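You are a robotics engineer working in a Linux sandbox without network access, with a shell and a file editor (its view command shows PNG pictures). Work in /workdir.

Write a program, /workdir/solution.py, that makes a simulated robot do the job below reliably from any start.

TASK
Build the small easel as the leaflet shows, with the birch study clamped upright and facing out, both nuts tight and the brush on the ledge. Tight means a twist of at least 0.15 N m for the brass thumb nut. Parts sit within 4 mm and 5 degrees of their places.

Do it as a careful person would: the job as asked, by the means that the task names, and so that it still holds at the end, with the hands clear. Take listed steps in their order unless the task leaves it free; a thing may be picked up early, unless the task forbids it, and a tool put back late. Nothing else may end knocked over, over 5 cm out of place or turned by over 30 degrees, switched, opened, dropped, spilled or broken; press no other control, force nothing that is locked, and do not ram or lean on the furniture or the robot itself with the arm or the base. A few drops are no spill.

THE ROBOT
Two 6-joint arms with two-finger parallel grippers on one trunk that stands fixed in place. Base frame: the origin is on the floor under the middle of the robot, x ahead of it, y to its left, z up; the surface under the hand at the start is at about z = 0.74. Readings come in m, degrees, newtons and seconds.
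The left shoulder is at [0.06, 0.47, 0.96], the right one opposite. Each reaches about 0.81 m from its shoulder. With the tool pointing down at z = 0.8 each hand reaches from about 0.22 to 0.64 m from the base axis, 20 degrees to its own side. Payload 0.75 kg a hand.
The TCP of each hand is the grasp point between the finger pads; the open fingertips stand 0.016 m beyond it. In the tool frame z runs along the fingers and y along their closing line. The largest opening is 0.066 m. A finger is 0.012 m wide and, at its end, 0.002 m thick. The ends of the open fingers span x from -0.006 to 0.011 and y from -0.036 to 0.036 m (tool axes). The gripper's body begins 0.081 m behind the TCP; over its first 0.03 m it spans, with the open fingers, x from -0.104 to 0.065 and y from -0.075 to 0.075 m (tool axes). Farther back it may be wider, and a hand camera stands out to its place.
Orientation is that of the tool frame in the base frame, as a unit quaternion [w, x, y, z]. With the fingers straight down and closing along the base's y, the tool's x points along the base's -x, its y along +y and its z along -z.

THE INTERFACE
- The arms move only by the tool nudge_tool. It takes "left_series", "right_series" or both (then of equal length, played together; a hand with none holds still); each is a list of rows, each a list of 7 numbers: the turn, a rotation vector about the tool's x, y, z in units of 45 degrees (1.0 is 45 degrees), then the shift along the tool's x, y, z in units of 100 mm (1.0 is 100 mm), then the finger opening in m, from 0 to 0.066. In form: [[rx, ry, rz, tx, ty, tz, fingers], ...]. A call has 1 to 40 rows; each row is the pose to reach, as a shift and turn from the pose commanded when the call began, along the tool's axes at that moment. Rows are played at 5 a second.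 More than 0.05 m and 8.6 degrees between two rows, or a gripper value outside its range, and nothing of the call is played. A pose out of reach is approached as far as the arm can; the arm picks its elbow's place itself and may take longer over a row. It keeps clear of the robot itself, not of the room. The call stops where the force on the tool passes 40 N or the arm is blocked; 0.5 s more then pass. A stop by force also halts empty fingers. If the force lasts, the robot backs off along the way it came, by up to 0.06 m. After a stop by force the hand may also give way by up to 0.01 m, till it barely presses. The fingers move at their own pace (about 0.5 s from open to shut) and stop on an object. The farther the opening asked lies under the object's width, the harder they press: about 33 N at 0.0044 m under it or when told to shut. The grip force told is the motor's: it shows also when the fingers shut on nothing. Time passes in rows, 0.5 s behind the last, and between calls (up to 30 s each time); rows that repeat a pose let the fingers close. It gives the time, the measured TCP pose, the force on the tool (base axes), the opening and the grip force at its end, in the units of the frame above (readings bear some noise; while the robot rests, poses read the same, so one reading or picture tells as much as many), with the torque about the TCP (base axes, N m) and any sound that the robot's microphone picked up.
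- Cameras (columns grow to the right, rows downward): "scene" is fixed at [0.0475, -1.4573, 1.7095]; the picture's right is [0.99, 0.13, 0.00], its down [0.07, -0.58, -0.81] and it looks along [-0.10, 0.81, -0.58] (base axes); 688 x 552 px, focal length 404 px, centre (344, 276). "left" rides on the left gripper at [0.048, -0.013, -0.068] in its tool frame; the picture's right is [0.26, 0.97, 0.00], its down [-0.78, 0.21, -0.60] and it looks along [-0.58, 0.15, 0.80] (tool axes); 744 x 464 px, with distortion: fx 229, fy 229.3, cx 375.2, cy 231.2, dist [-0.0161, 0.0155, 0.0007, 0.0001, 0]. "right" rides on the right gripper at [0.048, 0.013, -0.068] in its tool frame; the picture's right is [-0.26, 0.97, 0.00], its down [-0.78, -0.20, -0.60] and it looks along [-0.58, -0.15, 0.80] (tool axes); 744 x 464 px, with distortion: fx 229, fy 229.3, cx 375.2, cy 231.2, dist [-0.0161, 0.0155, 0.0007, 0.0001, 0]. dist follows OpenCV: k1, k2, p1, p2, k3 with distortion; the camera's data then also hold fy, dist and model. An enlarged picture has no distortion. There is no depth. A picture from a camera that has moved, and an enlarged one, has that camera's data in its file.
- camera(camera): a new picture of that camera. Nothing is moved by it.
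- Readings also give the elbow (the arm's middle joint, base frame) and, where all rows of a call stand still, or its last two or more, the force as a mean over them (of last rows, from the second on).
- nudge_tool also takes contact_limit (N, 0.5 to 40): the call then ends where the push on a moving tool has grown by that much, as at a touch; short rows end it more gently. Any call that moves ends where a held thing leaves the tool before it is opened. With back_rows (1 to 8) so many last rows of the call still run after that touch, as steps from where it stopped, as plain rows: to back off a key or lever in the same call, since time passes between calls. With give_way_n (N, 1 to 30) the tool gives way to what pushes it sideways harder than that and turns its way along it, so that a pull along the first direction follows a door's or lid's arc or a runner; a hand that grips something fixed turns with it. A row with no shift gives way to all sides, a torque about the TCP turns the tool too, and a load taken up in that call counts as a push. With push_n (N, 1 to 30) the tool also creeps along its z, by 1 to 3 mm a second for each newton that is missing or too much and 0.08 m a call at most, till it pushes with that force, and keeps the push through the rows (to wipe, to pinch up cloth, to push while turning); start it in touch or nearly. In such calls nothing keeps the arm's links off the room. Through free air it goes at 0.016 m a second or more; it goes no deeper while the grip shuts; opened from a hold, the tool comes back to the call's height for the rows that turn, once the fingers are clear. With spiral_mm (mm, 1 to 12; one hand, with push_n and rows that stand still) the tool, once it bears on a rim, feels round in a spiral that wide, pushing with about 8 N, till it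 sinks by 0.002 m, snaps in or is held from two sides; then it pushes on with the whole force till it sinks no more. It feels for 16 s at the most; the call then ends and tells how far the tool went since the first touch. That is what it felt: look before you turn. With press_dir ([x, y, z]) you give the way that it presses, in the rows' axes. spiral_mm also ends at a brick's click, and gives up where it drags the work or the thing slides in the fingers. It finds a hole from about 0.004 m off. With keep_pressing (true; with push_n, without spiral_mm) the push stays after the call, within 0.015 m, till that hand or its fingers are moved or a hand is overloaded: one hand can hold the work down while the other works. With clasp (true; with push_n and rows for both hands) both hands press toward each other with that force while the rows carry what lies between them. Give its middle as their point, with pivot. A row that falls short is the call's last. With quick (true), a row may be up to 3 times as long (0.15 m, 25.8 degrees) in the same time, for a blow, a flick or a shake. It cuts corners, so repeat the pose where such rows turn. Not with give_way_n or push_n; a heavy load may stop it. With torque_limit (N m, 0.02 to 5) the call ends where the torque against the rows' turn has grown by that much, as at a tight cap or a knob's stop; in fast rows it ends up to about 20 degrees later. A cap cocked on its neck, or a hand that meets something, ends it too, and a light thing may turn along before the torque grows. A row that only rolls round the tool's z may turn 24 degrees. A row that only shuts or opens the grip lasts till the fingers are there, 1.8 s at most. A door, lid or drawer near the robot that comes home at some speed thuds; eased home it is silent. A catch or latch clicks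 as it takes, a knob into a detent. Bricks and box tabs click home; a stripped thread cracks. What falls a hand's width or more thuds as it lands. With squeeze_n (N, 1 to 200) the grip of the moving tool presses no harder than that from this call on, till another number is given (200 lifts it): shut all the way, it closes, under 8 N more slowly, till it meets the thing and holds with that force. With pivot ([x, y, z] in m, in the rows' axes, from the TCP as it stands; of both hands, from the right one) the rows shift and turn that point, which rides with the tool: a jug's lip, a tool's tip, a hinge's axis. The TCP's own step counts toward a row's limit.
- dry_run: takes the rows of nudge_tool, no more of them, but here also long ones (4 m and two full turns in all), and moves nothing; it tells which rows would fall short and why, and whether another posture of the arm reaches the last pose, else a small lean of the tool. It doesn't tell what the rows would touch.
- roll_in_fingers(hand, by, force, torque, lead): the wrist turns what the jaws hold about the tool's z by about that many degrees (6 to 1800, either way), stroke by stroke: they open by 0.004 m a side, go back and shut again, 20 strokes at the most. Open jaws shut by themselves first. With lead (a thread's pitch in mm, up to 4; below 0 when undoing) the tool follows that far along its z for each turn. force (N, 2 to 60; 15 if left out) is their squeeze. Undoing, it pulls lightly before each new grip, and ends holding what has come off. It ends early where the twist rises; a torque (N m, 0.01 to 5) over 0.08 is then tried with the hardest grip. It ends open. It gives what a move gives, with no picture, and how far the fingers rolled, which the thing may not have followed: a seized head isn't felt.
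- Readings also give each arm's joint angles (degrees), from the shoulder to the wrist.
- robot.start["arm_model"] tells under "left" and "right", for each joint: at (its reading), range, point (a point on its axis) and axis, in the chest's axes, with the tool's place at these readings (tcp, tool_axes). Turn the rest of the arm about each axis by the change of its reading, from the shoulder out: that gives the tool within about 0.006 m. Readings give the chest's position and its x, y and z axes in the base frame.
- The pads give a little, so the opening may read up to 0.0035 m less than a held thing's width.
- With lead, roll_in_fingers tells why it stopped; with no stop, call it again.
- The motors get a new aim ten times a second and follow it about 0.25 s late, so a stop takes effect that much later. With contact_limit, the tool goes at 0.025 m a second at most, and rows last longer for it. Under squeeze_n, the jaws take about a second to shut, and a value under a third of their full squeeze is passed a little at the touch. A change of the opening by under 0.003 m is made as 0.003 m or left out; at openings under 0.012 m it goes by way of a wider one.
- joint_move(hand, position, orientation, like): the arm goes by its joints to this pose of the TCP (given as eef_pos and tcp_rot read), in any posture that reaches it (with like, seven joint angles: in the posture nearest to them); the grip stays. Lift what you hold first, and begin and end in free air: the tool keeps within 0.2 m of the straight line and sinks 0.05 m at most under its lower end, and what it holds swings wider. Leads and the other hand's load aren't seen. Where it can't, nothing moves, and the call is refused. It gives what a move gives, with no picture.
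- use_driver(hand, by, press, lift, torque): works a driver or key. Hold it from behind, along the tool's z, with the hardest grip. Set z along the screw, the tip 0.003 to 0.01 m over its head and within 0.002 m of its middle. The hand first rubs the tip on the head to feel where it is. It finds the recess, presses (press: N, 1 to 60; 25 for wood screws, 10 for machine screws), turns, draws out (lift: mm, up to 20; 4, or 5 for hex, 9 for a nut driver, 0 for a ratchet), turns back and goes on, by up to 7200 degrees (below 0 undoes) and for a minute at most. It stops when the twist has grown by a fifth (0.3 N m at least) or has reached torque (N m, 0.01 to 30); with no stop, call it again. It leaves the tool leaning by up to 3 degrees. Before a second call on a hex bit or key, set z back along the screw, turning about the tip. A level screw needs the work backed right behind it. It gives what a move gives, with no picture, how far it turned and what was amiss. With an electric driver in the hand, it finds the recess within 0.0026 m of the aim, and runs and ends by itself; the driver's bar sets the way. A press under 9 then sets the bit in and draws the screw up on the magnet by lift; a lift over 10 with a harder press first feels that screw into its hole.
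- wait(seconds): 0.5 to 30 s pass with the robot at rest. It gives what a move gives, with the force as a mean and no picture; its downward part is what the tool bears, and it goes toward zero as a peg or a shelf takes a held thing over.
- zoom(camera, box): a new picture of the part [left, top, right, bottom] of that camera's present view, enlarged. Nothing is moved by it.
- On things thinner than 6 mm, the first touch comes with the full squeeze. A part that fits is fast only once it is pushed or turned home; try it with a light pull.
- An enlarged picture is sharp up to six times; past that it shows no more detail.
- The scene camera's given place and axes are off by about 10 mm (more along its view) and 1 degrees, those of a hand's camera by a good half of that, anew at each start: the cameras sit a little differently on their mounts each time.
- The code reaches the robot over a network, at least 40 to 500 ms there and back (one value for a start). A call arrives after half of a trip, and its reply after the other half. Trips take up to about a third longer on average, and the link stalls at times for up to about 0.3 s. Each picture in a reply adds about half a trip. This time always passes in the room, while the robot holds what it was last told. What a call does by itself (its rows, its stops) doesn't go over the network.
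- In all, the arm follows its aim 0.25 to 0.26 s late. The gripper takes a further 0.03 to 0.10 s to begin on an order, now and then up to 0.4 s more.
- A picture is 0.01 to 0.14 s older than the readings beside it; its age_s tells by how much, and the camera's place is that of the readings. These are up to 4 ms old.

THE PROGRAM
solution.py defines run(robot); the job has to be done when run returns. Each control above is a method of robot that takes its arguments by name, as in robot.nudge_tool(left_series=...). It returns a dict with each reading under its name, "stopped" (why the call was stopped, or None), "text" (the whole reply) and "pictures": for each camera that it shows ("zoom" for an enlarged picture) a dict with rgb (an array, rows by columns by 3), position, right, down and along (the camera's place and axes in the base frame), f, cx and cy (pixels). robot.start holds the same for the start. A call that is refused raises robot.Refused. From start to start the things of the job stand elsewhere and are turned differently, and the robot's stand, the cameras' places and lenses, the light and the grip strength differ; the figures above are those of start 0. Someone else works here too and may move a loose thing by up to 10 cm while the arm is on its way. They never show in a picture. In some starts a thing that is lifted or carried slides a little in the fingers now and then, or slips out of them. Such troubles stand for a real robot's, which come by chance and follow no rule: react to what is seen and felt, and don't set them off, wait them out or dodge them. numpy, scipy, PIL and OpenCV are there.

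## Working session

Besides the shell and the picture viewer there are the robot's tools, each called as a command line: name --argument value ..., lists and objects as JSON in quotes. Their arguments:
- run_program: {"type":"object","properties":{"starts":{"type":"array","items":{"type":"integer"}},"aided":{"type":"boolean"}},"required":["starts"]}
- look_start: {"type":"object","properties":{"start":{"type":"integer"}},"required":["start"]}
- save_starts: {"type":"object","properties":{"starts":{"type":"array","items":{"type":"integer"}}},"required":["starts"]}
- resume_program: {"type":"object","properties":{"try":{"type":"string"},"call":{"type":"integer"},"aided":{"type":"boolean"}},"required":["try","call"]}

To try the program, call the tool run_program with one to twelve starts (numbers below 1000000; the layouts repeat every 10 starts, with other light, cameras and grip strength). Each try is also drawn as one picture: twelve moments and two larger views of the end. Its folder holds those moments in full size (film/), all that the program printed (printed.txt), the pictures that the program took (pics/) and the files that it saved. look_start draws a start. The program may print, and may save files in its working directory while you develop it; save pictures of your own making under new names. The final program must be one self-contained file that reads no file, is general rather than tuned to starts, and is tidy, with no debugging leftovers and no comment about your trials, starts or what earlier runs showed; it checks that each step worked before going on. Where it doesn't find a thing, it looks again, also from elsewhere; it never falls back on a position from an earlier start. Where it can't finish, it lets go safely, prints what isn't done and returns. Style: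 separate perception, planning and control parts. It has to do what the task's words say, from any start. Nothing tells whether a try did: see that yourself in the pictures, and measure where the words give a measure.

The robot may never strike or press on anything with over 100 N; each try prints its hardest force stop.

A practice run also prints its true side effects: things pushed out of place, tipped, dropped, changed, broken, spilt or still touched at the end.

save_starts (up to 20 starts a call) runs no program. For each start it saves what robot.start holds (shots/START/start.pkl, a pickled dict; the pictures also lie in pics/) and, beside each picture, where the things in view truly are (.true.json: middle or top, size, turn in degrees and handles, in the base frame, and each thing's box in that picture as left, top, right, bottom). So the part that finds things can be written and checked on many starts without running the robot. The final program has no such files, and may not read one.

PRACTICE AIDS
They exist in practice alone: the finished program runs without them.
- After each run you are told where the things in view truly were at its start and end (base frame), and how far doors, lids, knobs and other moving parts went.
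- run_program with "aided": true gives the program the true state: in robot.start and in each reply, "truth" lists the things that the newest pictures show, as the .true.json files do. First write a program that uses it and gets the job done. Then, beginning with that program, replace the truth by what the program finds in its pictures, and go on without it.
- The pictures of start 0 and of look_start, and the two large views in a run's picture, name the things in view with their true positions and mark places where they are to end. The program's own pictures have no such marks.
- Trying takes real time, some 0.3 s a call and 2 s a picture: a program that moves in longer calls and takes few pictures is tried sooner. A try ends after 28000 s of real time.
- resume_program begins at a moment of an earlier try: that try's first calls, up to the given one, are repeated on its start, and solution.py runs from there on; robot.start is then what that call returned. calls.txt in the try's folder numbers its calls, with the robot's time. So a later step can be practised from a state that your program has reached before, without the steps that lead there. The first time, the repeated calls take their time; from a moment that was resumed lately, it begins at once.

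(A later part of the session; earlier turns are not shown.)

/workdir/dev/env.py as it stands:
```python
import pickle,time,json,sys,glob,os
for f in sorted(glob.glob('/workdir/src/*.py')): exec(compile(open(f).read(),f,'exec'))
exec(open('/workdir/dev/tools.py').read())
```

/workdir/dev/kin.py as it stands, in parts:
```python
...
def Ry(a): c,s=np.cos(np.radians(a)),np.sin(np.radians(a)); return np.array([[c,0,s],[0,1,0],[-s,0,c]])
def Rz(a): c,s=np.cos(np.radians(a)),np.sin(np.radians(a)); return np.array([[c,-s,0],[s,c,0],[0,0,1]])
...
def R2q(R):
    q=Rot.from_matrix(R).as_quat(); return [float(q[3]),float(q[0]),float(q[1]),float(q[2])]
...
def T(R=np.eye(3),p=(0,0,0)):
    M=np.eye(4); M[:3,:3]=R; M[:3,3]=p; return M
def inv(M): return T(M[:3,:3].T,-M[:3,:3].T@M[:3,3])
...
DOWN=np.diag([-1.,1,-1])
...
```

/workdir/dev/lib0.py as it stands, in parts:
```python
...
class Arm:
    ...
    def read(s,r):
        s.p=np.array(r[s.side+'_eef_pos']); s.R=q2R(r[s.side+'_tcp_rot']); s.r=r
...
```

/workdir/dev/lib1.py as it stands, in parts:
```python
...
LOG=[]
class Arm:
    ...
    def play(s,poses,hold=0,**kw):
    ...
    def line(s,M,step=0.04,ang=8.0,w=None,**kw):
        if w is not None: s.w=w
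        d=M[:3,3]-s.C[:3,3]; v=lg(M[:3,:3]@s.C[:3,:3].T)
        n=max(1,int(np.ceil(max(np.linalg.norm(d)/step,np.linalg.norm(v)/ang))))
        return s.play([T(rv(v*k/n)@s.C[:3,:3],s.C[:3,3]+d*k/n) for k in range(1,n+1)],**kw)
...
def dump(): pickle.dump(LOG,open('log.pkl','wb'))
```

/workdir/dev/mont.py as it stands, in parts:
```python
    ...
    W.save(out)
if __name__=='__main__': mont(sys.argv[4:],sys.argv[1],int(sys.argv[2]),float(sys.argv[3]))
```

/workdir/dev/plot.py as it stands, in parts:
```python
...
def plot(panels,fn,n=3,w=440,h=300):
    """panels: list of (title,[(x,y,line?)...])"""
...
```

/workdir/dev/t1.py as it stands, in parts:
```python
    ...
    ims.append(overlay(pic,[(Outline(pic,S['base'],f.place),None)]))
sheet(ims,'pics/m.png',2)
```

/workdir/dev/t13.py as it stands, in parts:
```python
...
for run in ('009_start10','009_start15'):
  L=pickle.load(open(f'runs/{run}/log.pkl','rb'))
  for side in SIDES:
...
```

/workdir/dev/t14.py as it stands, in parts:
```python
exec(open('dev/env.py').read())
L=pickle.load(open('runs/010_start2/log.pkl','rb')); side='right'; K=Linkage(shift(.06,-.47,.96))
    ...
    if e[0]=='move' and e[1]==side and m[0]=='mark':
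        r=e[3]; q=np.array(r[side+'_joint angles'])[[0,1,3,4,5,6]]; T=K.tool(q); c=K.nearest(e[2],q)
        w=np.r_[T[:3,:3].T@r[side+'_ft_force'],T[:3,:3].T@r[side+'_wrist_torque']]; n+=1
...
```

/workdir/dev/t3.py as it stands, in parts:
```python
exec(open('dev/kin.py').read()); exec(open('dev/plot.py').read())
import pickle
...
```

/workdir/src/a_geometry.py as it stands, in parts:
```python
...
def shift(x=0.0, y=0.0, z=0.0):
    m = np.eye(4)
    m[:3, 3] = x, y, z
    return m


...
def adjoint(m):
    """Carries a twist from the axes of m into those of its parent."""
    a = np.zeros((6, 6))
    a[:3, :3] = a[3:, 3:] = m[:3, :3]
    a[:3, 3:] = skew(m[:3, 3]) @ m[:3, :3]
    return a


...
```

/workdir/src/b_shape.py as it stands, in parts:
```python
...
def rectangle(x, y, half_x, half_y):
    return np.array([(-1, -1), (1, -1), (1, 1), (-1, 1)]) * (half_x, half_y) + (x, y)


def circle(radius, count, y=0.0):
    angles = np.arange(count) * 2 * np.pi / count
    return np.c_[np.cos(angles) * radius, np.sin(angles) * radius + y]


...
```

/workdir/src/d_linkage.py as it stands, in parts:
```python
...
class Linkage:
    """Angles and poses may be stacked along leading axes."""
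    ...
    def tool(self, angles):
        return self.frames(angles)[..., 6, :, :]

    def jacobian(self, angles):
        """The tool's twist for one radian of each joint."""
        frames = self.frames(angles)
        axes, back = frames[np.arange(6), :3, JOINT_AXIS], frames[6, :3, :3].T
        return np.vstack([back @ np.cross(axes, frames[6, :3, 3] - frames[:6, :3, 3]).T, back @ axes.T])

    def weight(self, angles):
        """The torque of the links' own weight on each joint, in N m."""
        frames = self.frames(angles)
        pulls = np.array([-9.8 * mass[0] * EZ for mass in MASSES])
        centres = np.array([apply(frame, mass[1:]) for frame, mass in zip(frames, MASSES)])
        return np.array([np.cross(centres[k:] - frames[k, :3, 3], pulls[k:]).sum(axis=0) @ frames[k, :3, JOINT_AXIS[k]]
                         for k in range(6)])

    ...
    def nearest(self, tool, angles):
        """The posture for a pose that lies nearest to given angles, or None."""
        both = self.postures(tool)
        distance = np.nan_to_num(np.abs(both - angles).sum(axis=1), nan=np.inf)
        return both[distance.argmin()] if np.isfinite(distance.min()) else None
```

```bash
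cd /workdir && cat dev/plot.py && cat > dev/t15.py <<'E'
exec(open('dev/env.py').read()); exec(open('dev/plot.py').read())
SG={'left':np.array([-1,1,1,-1,1,-1.]),'right':np.ones(6)}
def load(run,side):
    L=[e for e in pickle.load(open(f'runs/{run}/log.pkl','rb')) if e[0]==side]
    c=np.array([e[2] for e in L]); q1,q2=(np.array([np.array(e[k][side+'_joint angles'])[[0,1,3,4,5,6]]*SG[side] for e in L]) for k in (3,4))
    K=Linkage(np.eye(4)); return c,q1,q2,np.array([K.weight(q) for q in q2])
if __name__=='__main__':
  W=1800;H=1000; im=np.full((H,W,3),255,np.uint8)
  for a,(run,side) in enumerate(itertools.product(('011_start2','011_start10'),SIDES)):
    c,q1,q2,g=load(run,side); print(run,side,'late change sd',(q2-q1).std(0),'max',np.abs(q2-q1).max(0))
    d=np.diff(q2,axis=0); e=(c-q2)[1:]; g=g[1:]
    for j in range(6):
        x0,y0=j*300,a*250; cv2.rectangle(im,(x0,y0),(x0+299,y0+249),(0,0,0)); cv2.line(im,(x0,y0+125),(x0+299,y0+125),(200,200,200))
        for v in (-1,1): cv2.line(im,(x0,y0+125+v*55),(x0+299,y0+125+v*55),(230,230,230))
        X=g[:,j] if j in(1,2,3,4) else q2[1:,j]; lo,hi=X.min(),X.max(); cv2.putText(im,'%.1f..%.1f'%(lo,hi),(x0+5,y0+15),0,.45,(0,0,0))
        for k in range(len(e)):
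            col=(0,0,255) if d[k,j]>.15 else (255,0,0) if d[k,j]<-.15 else (160,160,160)
            cv2.circle(im,(int(x0+10+280*(X[k]-lo)/(hi-lo)),int(y0+125-55*e[k,j])),3 if abs(d[k,j])>3 else 1,col,-1 if abs(d[k,j])>3 else 2)
  cv2.imwrite('pics/m.png',im)
E
python dev/t15.py
```

```text
import cv2, numpy as np
COL=[(200,0,0),(0,0,220),(0,150,0),(0,140,255),(160,0,160),(0,0,0),(150,150,0)]
def plot(panels,fn,n=3,w=440,h=300):
    """panels: list of (title,[(x,y,line?)...])"""
    ims=[]
    for title,series in panels:
        im=np.full((h,w,3),255,np.uint8); X=np.concatenate([s[0] for s in series]); Y=np.concatenate([s[1] for s in series])
        x0,x1,y0,y1=X.min(),X.max()+1e-9,Y.min(),Y.max()+1e-9
        P=lambda x,y:(int(50+(x-x0)/(x1-x0)*(w-60)),int(h-25-(y-y0)/(y1-y0)*(h-45)))
        for v in np.linspace(0,1,5):
            x=x0+v*(x1-x0); y=y0+v*(y1-y0)
            cv2.line(im,P(x,y0),P(x,y1),(225,)*3); cv2.line(im,P(x0,y),P(x1,y),(225,)*3)
            cv2.putText(im,f'{x:.3g}',(P(x,y0)[0]-20,h-8),0,.4,(0,0,0)); cv2.putText(im,f'{y:.3g}',(2,P(x0,y)[1]+4),0,.4,(0,0,0))
        for k,s in enumerate(series):
            pts=[P(x,y) for x,y in zip(s[0],s[1])]
            for a in pts: cv2.circle(im,a,2,COL[k%7],-1)
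            if len(s)>2: cv2.polylines(im,[np.array(pts)],False,COL[k%7],1,cv2.LINE_AA)
        cv2.putText(im,title,(60,14),0,.5,(0,0,0)); ims.append(im)
    while len(ims)%n: ims.append(ims[0]*0+255)
    cv2.imwrite(fn,np.vstack([np.hstack(ims[k:k+n]) for k in range(0,len(ims),n)]))
011_start2 left late change sd [0.05 0.06 0.1  0.21 0.08 0.28] max [0.2 0.2 0.3 1.7 0.4 2.4]
011_start2 right late change sd [0.04 0.09 0.16 0.14 0.14 0.12] max [0.2 0.4 0.9 0.6 0.7 0.6]
011_start10 left late change sd [0.05 0.06 0.09 0.1  0.09 0.1 ] max [0.1 0.3 0.3 0.4 0.4 0.4]
011_start10 right late change sd [0.04 0.07 0.13 0.1  0.1  0.09] max [0.2 0.3 0.4 0.4 0.3 0.3]
```

View /workdir/pics/m.png

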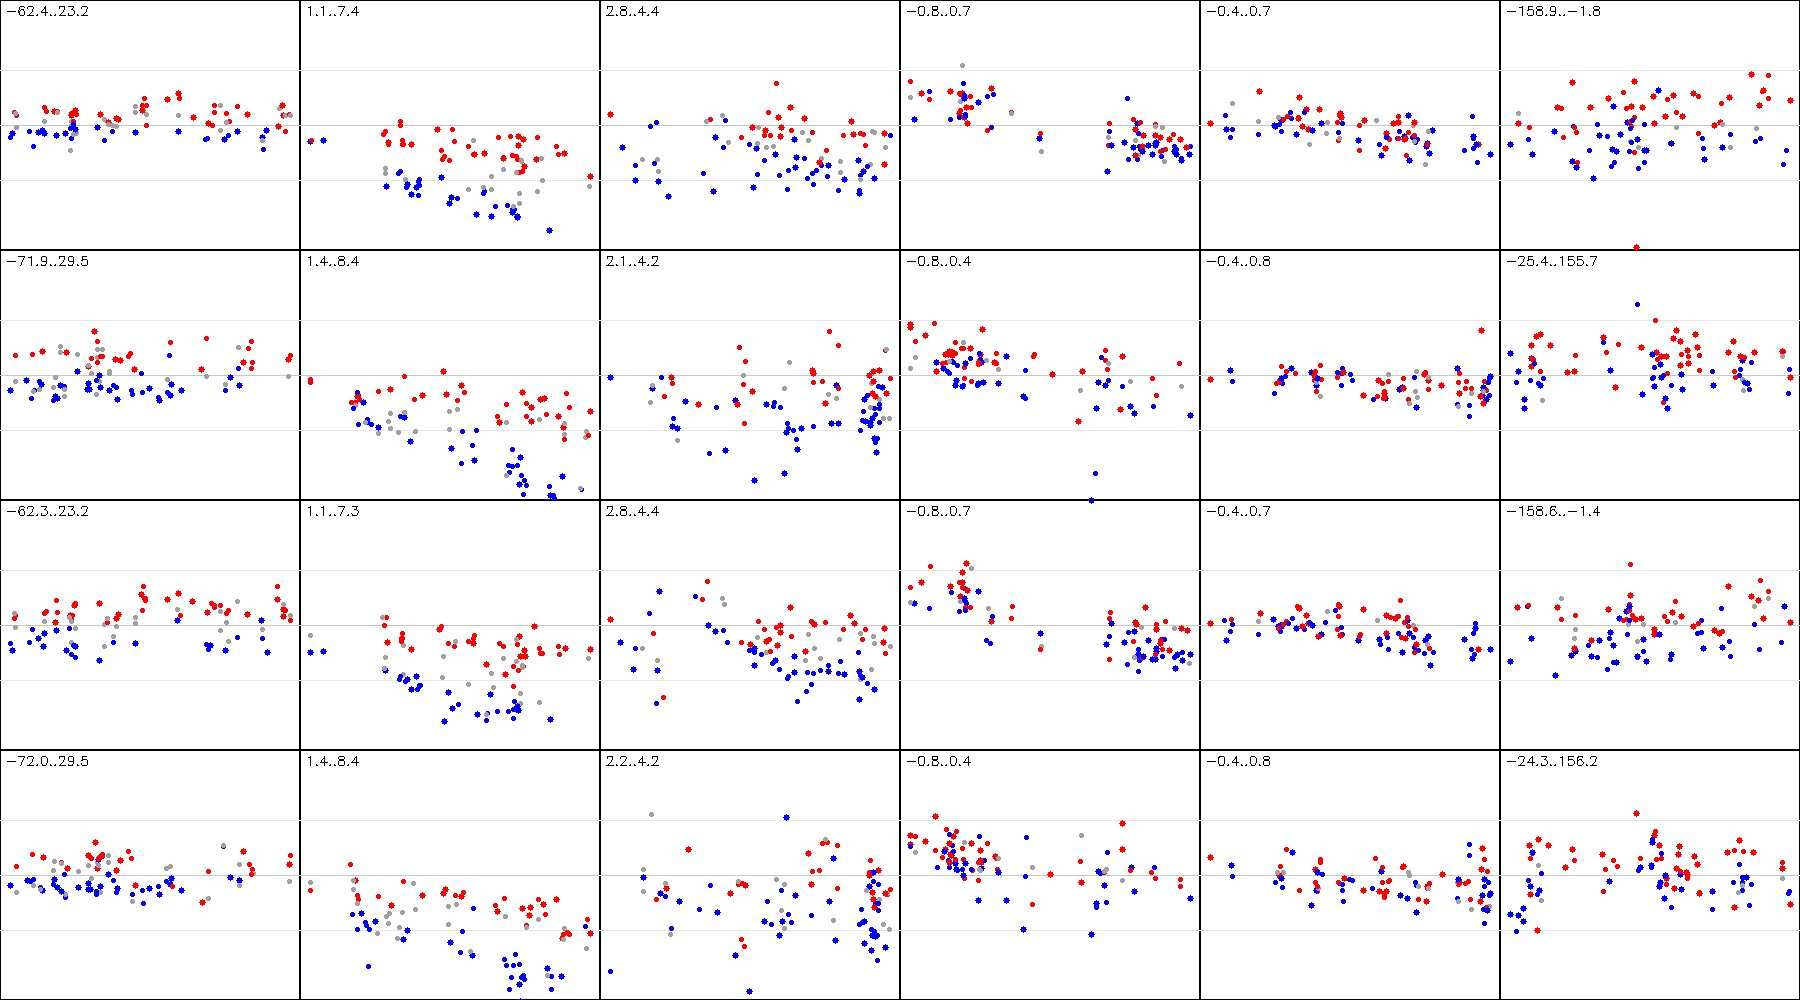

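```bash
cd /workdir && cat > dev/t16.py <<'E'
__name__='x'; exec(open('dev/t15.py').read())
K=Linkage(np.eye(4)); P=[]
for run,side in itertools.product(('011_start2','011_start10'),SIDES):
    c,q1,q2,g=load(run,side); d=np.diff(q2,axis=0); e=(c-q2)[1:]; g=g[1:]; q=q2[1:]
    S=np.sign(d)*(np.abs(d)>.15); rows=[];y=[];J=[];idx=[]
    for k in range(len(e)):
        if np.any(S[k]==0) and 0: continue
        Jk=K.jacobian(q[k]); A=np.zeros((6,24))
        A[:,:6]=np.degrees(np.linalg.solve(Jk,adjoint(inv(K.tool(q[k])))))/U
        A[:,6:12]=np.diag(S[k]); A[:,12:18]=np.diag(S[k]*np.abs(g[k])); A[:,18:]=np.diag(g[k])
        rows.append(A); J.append(Jk)
    A=np.array(rows); w=(S!=0)*1.0
    for it in range(5):
        B=(A*w[...,None]).reshape(-1,24); x=np.linalg.solve(B.T@B+np.eye(24)*1e-3,B.T@(e*w).ravel()); r=e-A@x; w=(S!=0)/np.sqrt(1+(r/.3)**2)
    print(run,side,'D',x[:6],'\n  band',x[6:12],'load',x[12:18],'sag',x[18:]); full=np.all(S!=0,axis=1)
    print('  res',np.array([r[S[:,j]!=0,j].std() for j in range(6)]),'cart',np.array([J[k]@np.radians(r[k])*U for k in np.flatnonzero(full)]).std(0))
    print(np.corrcoef(r[full].T)[1:3])
    for j in (0,1,2): P.append((f'{run} {side} j{j}',[(q[S[:,j]==s,j],r[S[:,j]==s,j]) for s in (1,-1)]))
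    # consecutive small moves, same direction
    sm=[[r[k,j]-r[k-1,j] for k in range(1,len(r)) if S[k,j]!=0 and S[k,j]==S[k-1,j] and abs(d[k,j])<1.5] for j in range(6)]
    print('  small same-direction steps',np.array([np.std(s) for s in sm]))
plot(P,'pics/m.png',3,580,260)
E
python dev/t16.py
```

```text
011_start2 left D [-0.07  0.05 -0.42  0.03  0.05  0.03] 
  band [ 0.19  0.04  0.6  -0.03  0.11  0.29] load [ 0.    0.09 -0.06  0.2  -0.14  0.96] sag [ 0.   -0.2  -0.15 -0.64 -0.46  0.31]
  res [0.13 0.17 0.3  0.22 0.19 0.33] cart [1.04 1.07 0.75 0.15 0.13 0.21]
[[-0.06  1.   -0.67  0.14  0.48  0.01]
 [ 0.06 -0.67  1.   -0.15 -0.58  0.01]]
  small same-direction steps [0.18 0.26 0.34 0.39 0.29 0.46]
011_start2 right D [-0.32 -0.03  0.25 -0.04  0.12 -0.01] 
  band [ 0.31 -0.11 -0.08  0.2   0.    0.11] load [ 0.    0.11  0.11 -0.05  0.05  2.08] sag [ 0.   -0.18 -0.12 -0.67 -0.47  1.7 ]
  res [0.17 0.22 0.4  0.35 0.21 0.36] cart [1.51 1.28 1.21 0.18 0.18 0.21]
[[-0.05  1.   -0.7  -0.15  0.4   0.42]
 [ 0.13 -0.7   1.    0.4  -0.48 -0.61]]
  small same-direction steps [0.28 0.32 0.44 0.44 0.23 0.26]
011_start10 left D [-0.    0.48 -0.47  0.06 -0.04 -0.03] 
  band [ 0.31  0.16 -0.84  0.    0.07  0.23] load [0.   0.08 0.3  0.28 0.04 0.04] sag [ 0.   -0.17 -0.15 -0.68 -0.36 -0.38]
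  res [0.17 0.18 0.35 0.25 0.2  0.27] cart [1.15 1.23 0.9  0.15 0.14 0.18]
[[ 0.08  1.   -0.69 -0.34  0.26  0.11]
 [-0.14 -0.69  1.    0.34 -0.45 -0.2 ]]
  small same-direction steps [0.2  0.19 0.26 0.29 0.18 0.43]
011_start10 right D [ 0.7   0.69  0.09  0.06 -0.05 -0.05] 
  band [ 0.22  0.2  -0.29  0.11  0.03  0.13] load [0.   0.05 0.17 0.   0.07 1.83] sag [ 0.   -0.19 -0.1  -0.48 -0.36 -0.15]
  res [0.2  0.3  0.5  0.32 0.26 0.36] cart [2.3  1.66 1.35 0.2  0.19 0.19]
[[-0.16  1.   -0.68 -0.35  0.29  0.43]
 [-0.01 -0.68  1.    0.57 -0.34 -0.79]]
  small same-direction steps [0.17 0.38 0.51 0.38 0.35 0.24]
```

```bash
cd /workdir && cat dev/e3.py dev/e4.py | cut -c1-260; cat > dev/t17.py <<'E'
__name__='x'; exec(open('dev/t15.py').read())
c,q1,q2,g=load('011_start10','left'); K=Linkage(np.eye(4))
for k in range(20,44): print(k%3,'dc',c[k]-c[k-1],'e',c[k]-q2[k],'late',q2[k]-q1[k],'q2,q4 %.0f %.0f'%(c[k,2],c[k,4]))
E
python dev/t17.py
```

```text
def run(robot):
    R=Arm(robot,'right'); L=Arm(robot,'left')
    home={a.side:a.q.copy() for a in (R,L)}
    R.joint(R.near(T(Ry(-30)@DOWN,[.45,-.15,1.12])))
    L.joint(L.near(T(Ry(-30)@DOWN,[.45,.15,1.12])))
    for w in (.066,.045,.025,.012,0):
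        for A in (R,L):
            A.line(A.C,w=w,hold=4); A.shot(None,tag='fing'); print(A.side,w,A.r[A.side+'_width'],A.r[A.side+'_finger_force'])
    R.line(R.C,w=.066,hold=4); L.line(L.C,w=.03,hold=4)
    L.joint(L.near(T(DOWN,[.35,.12,1.0]))); L.report()
    q=R.view_pose([.35,.12,1.05],.27,-90,0,zmin=.9,prefer=home['right'],pix=(375,110)); R.joint(q)
    for a in (0,45,90,135,180,-0,-45,-90):
        q=L.near(T(DOWN,[.35,.12,1.0]),home['left']); q[5]+=a
        if abs(q[5])>172: continue
        L.joint(q); L.report(str(a)); R.shot([.35,.12,1.06],.2,tag='grip'); LOG.append(('other',L.M.copy(),L.r['left_width']))
    dump()
def run(robot):
    R=Arm(robot,'right'); L=Arm(robot,'left')
    L.line(T(DOWN,[.3,.35,1.03]))
    for P in (T(DOWN,[.42,-.25,.98]),T(Ry(-45)@DOWN,[.62,-.2,.93])):
        q0=R.near(P); R.joint(q0)
        amp=np.array([1,2,2,2,1.5,2.])
        for s in list(np.arange(0,1.01,.125))+list(np.arange(.875,-1.01,-.125))+list(np.arange(-.875,.51,.125)):
            R.play([fk('right',q0+amp*s)])
        r=robot.wait(seconds=3); LOG.append(('move','right',R.C.copy(),{k:v for k,v in r.items() if k!='pictures'}))
    # base test
    R.line(T(DOWN,[.42,-.227,.9])); R.line(T(DOWN,[.39,-.227,.85])); R.shot(tag='a'); R.line(T(DOWN,[.39,-.227,.775])); R.shot(tag='a')
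    R.line(R.C,w=0.0,hold=3); R.report('grip'); 
    R.line(T(DOWN,[.39,-.227,.78]),hold=3); R.report('lift')
    R.line(T(DOWN,[.36,-.24,.778]),step=.01,hold=3); R.report('drag'); R.shot(tag='a')
    R.line(T(Rz(-20)@DOWN,[.36,-.22,.778]),step=.01,ang=3,hold=3); R.report('turn'); R.shot(tag='a')
    R.line(R.C,w=.066,hold=3); R.line(R.C@T(p=[0,0,-.08])); R.shot(tag='a')
    dump()
2 dc [-0.21  1.07 -1.2   0.42  0.71  0.4 ] e [-0.04 -0.75 -0.32  0.68  0.16 -0.08] late [0. 0. 0. 0. 0. 0.] q2,q4 43 47
0 dc [ -2.09   1.03  -5.07  15.38   7.76 -12.23] e [-0.33 -1.11  0.61  0.95  0.12 -0.91] late [ 0.   0.2 -0.3  0.1  0.1 -0.1] q2,q4 38 54
1 dc [ 1.95  0.97 -1.61  0.2   3.32 11.19] e [ 0.12 -0.75  0.2   0.96  0.44 -0.42] late [0. 0. 0. 0. 0. 0.] q2,q4 37 58
2 dc [0.09 0.99 0.04 1.02 1.33 0.08] e [ 0.21 -0.36 -0.16  0.77  0.16 -0.24] late [0.  0.1 0.  0.  0.  0. ] q2,q4 37 59
0 dc [ 12.13   4.53  18.55 -26.68  23.62  19.92] e [ 0.05 -0.43 -0.31  0.39  0.28  0.27] late [ 0.1  0.   0.2 -0.1  0.   0. ] q2,q4 55 83
1 dc [  0.9    5.08   2.57   3.3    0.14 -10.35] e [ 0.44 -0.44 -0.04  0.69 -0.08 -0.58] late [0. 0. 0. 0. 0. 0.] q2,q4 58 83
2 dc [-0.01 -0.17 -1.06 -0.38  1.63 -1.49] e [ 0.23 -0.61 -0.7   0.41  0.15 -0.37] late [ 0.1  0.   0.   0.   0.  -0.4] q2,q4 57 84
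0 dc [ -6.27 -26.32  19.62   7.17 -13.14  30.38] e [-0.24 -1.63  0.32  0.78 -0.28  0.11] late [0.  0.  0.1 0.  0.  0.1] q2,q4 76 71
1 dc [-1.64 -3.7  -6.36 -2.07 -2.06 -3.3 ] e [-0.09 -1.23 -0.43  0.31 -0.44 -0.59] late [ 0.   0.  -0.2 -0.1  0.   0. ] q2,q4 70 69
2 dc [-1.04  1.09 -0.83  1.26  1.17  0.29] e [-0.32 -0.34 -0.46  1.07  0.13 -0.3 ] late [ 0.   0.  -0.1  0.   0.   0. ] q2,q4 69 70
0 dc [ 14.29  10.19  29.59   3.26 -32.45 -13.27] e [ 0.36 -0.45  0.03  0.63 -0.02 -0.37] late [ 0.   0.   0.1  0.1 -0.2 -0.1] q2,q4 99 38
1 dc [ 0.43 -3.94  0.5   0.69 -2.1  -2.28] e [ 0.39 -1.7  -0.27  0.32 -0.12 -0.25] late [0.  0.  0.1 0.  0.  0. ] q2,q4 99 36
2 dc [-0.45 -0.97  0.69  0.7  -0.57 -1.57] e [-0.06 -1.57 -0.08  1.02  0.   -0.81] late [ 0.  -0.1  0.   0.   0.   0. ] q2,q4 100 35
0 dc [ 13.26   6.19   2.45 -26.34  13.38  60.41] e [ 0.2  -0.58  0.07  0.48 -0.21 -0.11] late [ 0.   0.1  0.1 -0.1  0.2  0.1] q2,q4 102 49
1 dc [-2.11 -0.19 -2.51 -0.75 -0.44  3.15] e [-0.31 -0.77 -0.83  0.43  0.05 -0.16] late [-0.1  0.   0.   0.  -0.2  0.2] q2,q4 100 48
2 dc [ 0.1   0.02  0.12 -0.97  0.31  1.34] e [-0.21 -0.75 -0.61  0.26  0.25 -0.12] late [0.  0.  0.  0.  0.  0.1] q2,q4 100 49
0 dc [ 17.28 -27.24   0.12 -54.31 -12.09  23.74] e [ 0.46 -0.98 -0.39 -0.15 -0.44  0.13] late [ 0.  -0.1  0.  -0.2  0.   0.1] q2,q4 100 36
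1 dc [ 3.5  -1.06 14.07 -0.14 -1.5   2.98] e [ 0.56 -0.94 -0.32 -0.39 -0.44  0.61] late [ 0.1  0.   0.2  0.  -0.1  0.1] q2,q4 114 35
2 dc [ 0.11 -0.45  0.31  1.04 -1.02 -0.22] e [ 0.18 -0.99 -0.52 -0.45 -0.15  0.48] late [ 0.   0.   0.1  0.3  0.  -0.1] q2,q4 115 34
0 dc [ 31.6    3.44   1.23 -54.17  18.1  -37.5 ] e [ 0.27 -0.25 -0.08 -0.31 -0.16 -0.42] late [ 0.   0.1  0.  -0.1  0.  -0.1] q2,q4 116 52
1 dc [ 0.2   1.    2.73 -6.85  2.94 -0.21] e [ 0.37 -0.24  0.04 -0.57 -0.22  0.08] late [ 0.1  0.1  0.  -0.1  0.2  0. ] q2,q4 119 55
2 dc [ 0.39 -0.03 -1.58 -0.59  0.25 -0.52] e [ 0.27 -0.37 -0.73 -0.45 -0.17 -0.14] late [ 0.   0.  -0.1  0.   0.   0. ] q2,q4 117 55
0 dc [ -7.39 -14.41  14.22 -15.89  20.98 -41.52] e [ 0.08 -0.48 -0.01 -0.64  0.32  0.24] late [ 0.   0.   0.1 -0.1  0.  -0.1] q2,q4 131 76
1 dc [ 5.09 -3.31 -2.85 -3.79  3.31  1.42] e [ 0.46 -0.5  -0.97 -0.54  0.02  0.26] late [ 0.   0.  -0.1  0.   0.   0. ] q2,q4 128 80
```

```bash
cd /workdir && cat > dev/e8.py <<'E'
def run(robot):
    a=Arm(robot,'right'); s='right'
    M=T(Rz(30)@Ry(-45)@DOWN,[.55,-.2,.97]); r=robot.joint_move(hand=s,position=[float(v) for v in M[:3,3]],orientation=R2q(M[:3,:3])); a.read(r); a.C=M.copy()
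    P=lambda *v:T(M[:3,:3],M[:3,3]+np.array(v)/1000)
    def go(tag,poses,**kw): a.play(poses,**kw); LOG[-1]=(tag,)+LOG[-1][1:]
    for k in range(10): go('zero',[M])
    for k in range(1,31): go('x',[P(.5*k,0,0)])
    for k in range(1,31): go('y',[P(15,.5*k,0)])
    for k in range(1,41): go('z',[P(15,15,-.5*k)])
    for k in range(8):
        go('up',[P(15,15,20)]); go('down1',[P(15,15,-20)])
    for k in range(8):
        go('up',[P(15,15,20)]); go('down10',[P(15,15,20-4*i) for i in range(1,11)])
    for k in range(8):
        go('up',[P(15+k*.3,15+k*.3,20+k*.3)]); go('down10s',[P(15+k*.3,15+k*.3,20+k*.3-4*i) for i in range(1,11)])
    dump()
E
cat dev/kin.py dev/lib1.py dev/e8.py > solution.py
```

```text
(no output)
```

run_program --starts '[2]'

```text
start 2: the program ran to its end; ended at 179 s after 159 calls; force stops 0; side effects: none; picture: runs/012_start2/film.png
truly, at the start (base frame, m): easel upright middle [0.475, 0.101, 0.759], turned -92.0 degrees; easel upright middle [0.485, 0.159, 0.759], turned -88.0 degrees; easel mast middle [0.465, 0.207, 0.759], turned -89.0 degrees; easel ledge middle [0.352, -0.338, 0.761], turned -102.0 degrees; birch study middle [0.625, -0.325, 0.813], turned -90.0 degrees; easel clamp block middle [0.493, -0.419, 0.763], turned -13.0 degrees; easel head rail middle [0.46, 0.262, 0.758], turned -1.0 degrees; sable brush middle [0.345, -0.07, 0.765], turned -94.0 degrees; brass thumb nut middle [0.372, 0.046, 0.759], turned -84.0 degrees; brass thumb nut middle [0.673, 0.243, 0.752], turned 85.0 degrees; easel base middle [0.507, -0.07, 0.774], turned -90.0 degrees; easel work board middle [0.49, -0.07, 0.759], turned -90.0 degrees; folded painting t-shirt middle [0.47, 0.465, 0.771], turned -89.0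 degrees
truly, at the end (base frame, m): easel upright middle [0.475, 0.101, 0.759], turned -92.0 degrees; easel upright middle [0.485, 0.159, 0.759], turned -88.0 degrees; easel mast middle [0.465, 0.207, 0.759], turned -89.0 degrees; easel ledge middle [0.352, -0.338, 0.761], turned -102.0 degrees; birch study middle [0.625, -0.325, 0.813], turned -90.0 degrees; easel clamp block middle [0.493, -0.419, 0.763], turned -13.0 degrees; easel head rail middle [0.46, 0.262, 0.758], turned -1.0 degrees; sable brush middle [0.345, -0.07, 0.765], turned -94.0 degrees; brass thumb nut middle [0.372, 0.046, 0.759], turned -84.0 degrees; brass thumb nut middle [0.673, 0.243, 0.752], turned 85.0 degrees; easel base middle [0.507, -0.07, 0.774], turned -90.0 degrees; easel work board middle [0.49, -0.07, 0.759], turned -90.0 degrees; easel leaflet middle [0.886, -0.048, 0.873], turned -101.0 degrees; blue ringed brush middle [0.67, -0.512, 0.761], turned -90.0 degrees; red ringed brush middle [0.67, -0.544, 0.761], turned -90.0 degrees; folded painting t-shirt middle [0.47, 0.465, 0.771], turned -89.0 degrees
```

```bash
cd /workdir && cat > dev/t18.py <<'E'
exec(open('dev/env.py').read()); exec(open('dev/plot.py').read())
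L=pickle.load(open('runs/012_start2/log.pkl','rb')); K=Linkage(shift(.06,-.47,.96)); P=[]
for tag in ('zero','x','y','z','down1','down10','down10s'):
    E=[e for e in L if e[0]==tag]; err=np.array([np.array(e[3]['right_eef_pos'])-e[2][:3,3] for e in E])*1e3
    q=np.array([np.array(e[3]['right_joint angles'])[[0,1,3,4,5,6]] for e in E]); c=np.array([K.nearest(e[2],q[0]) for e in E]); n=np.arange(len(E))
    P.append((tag+' err xyz',[(n,err[:,k],1) for k in range(3)])); P.append((tag+' c-q',[(n,(c-q)[:,k],1) for k in range(6)]))
plot(P,'pics/m.png',4,450,260)
E
python dev/t18.py
```

```text
(no output)
```

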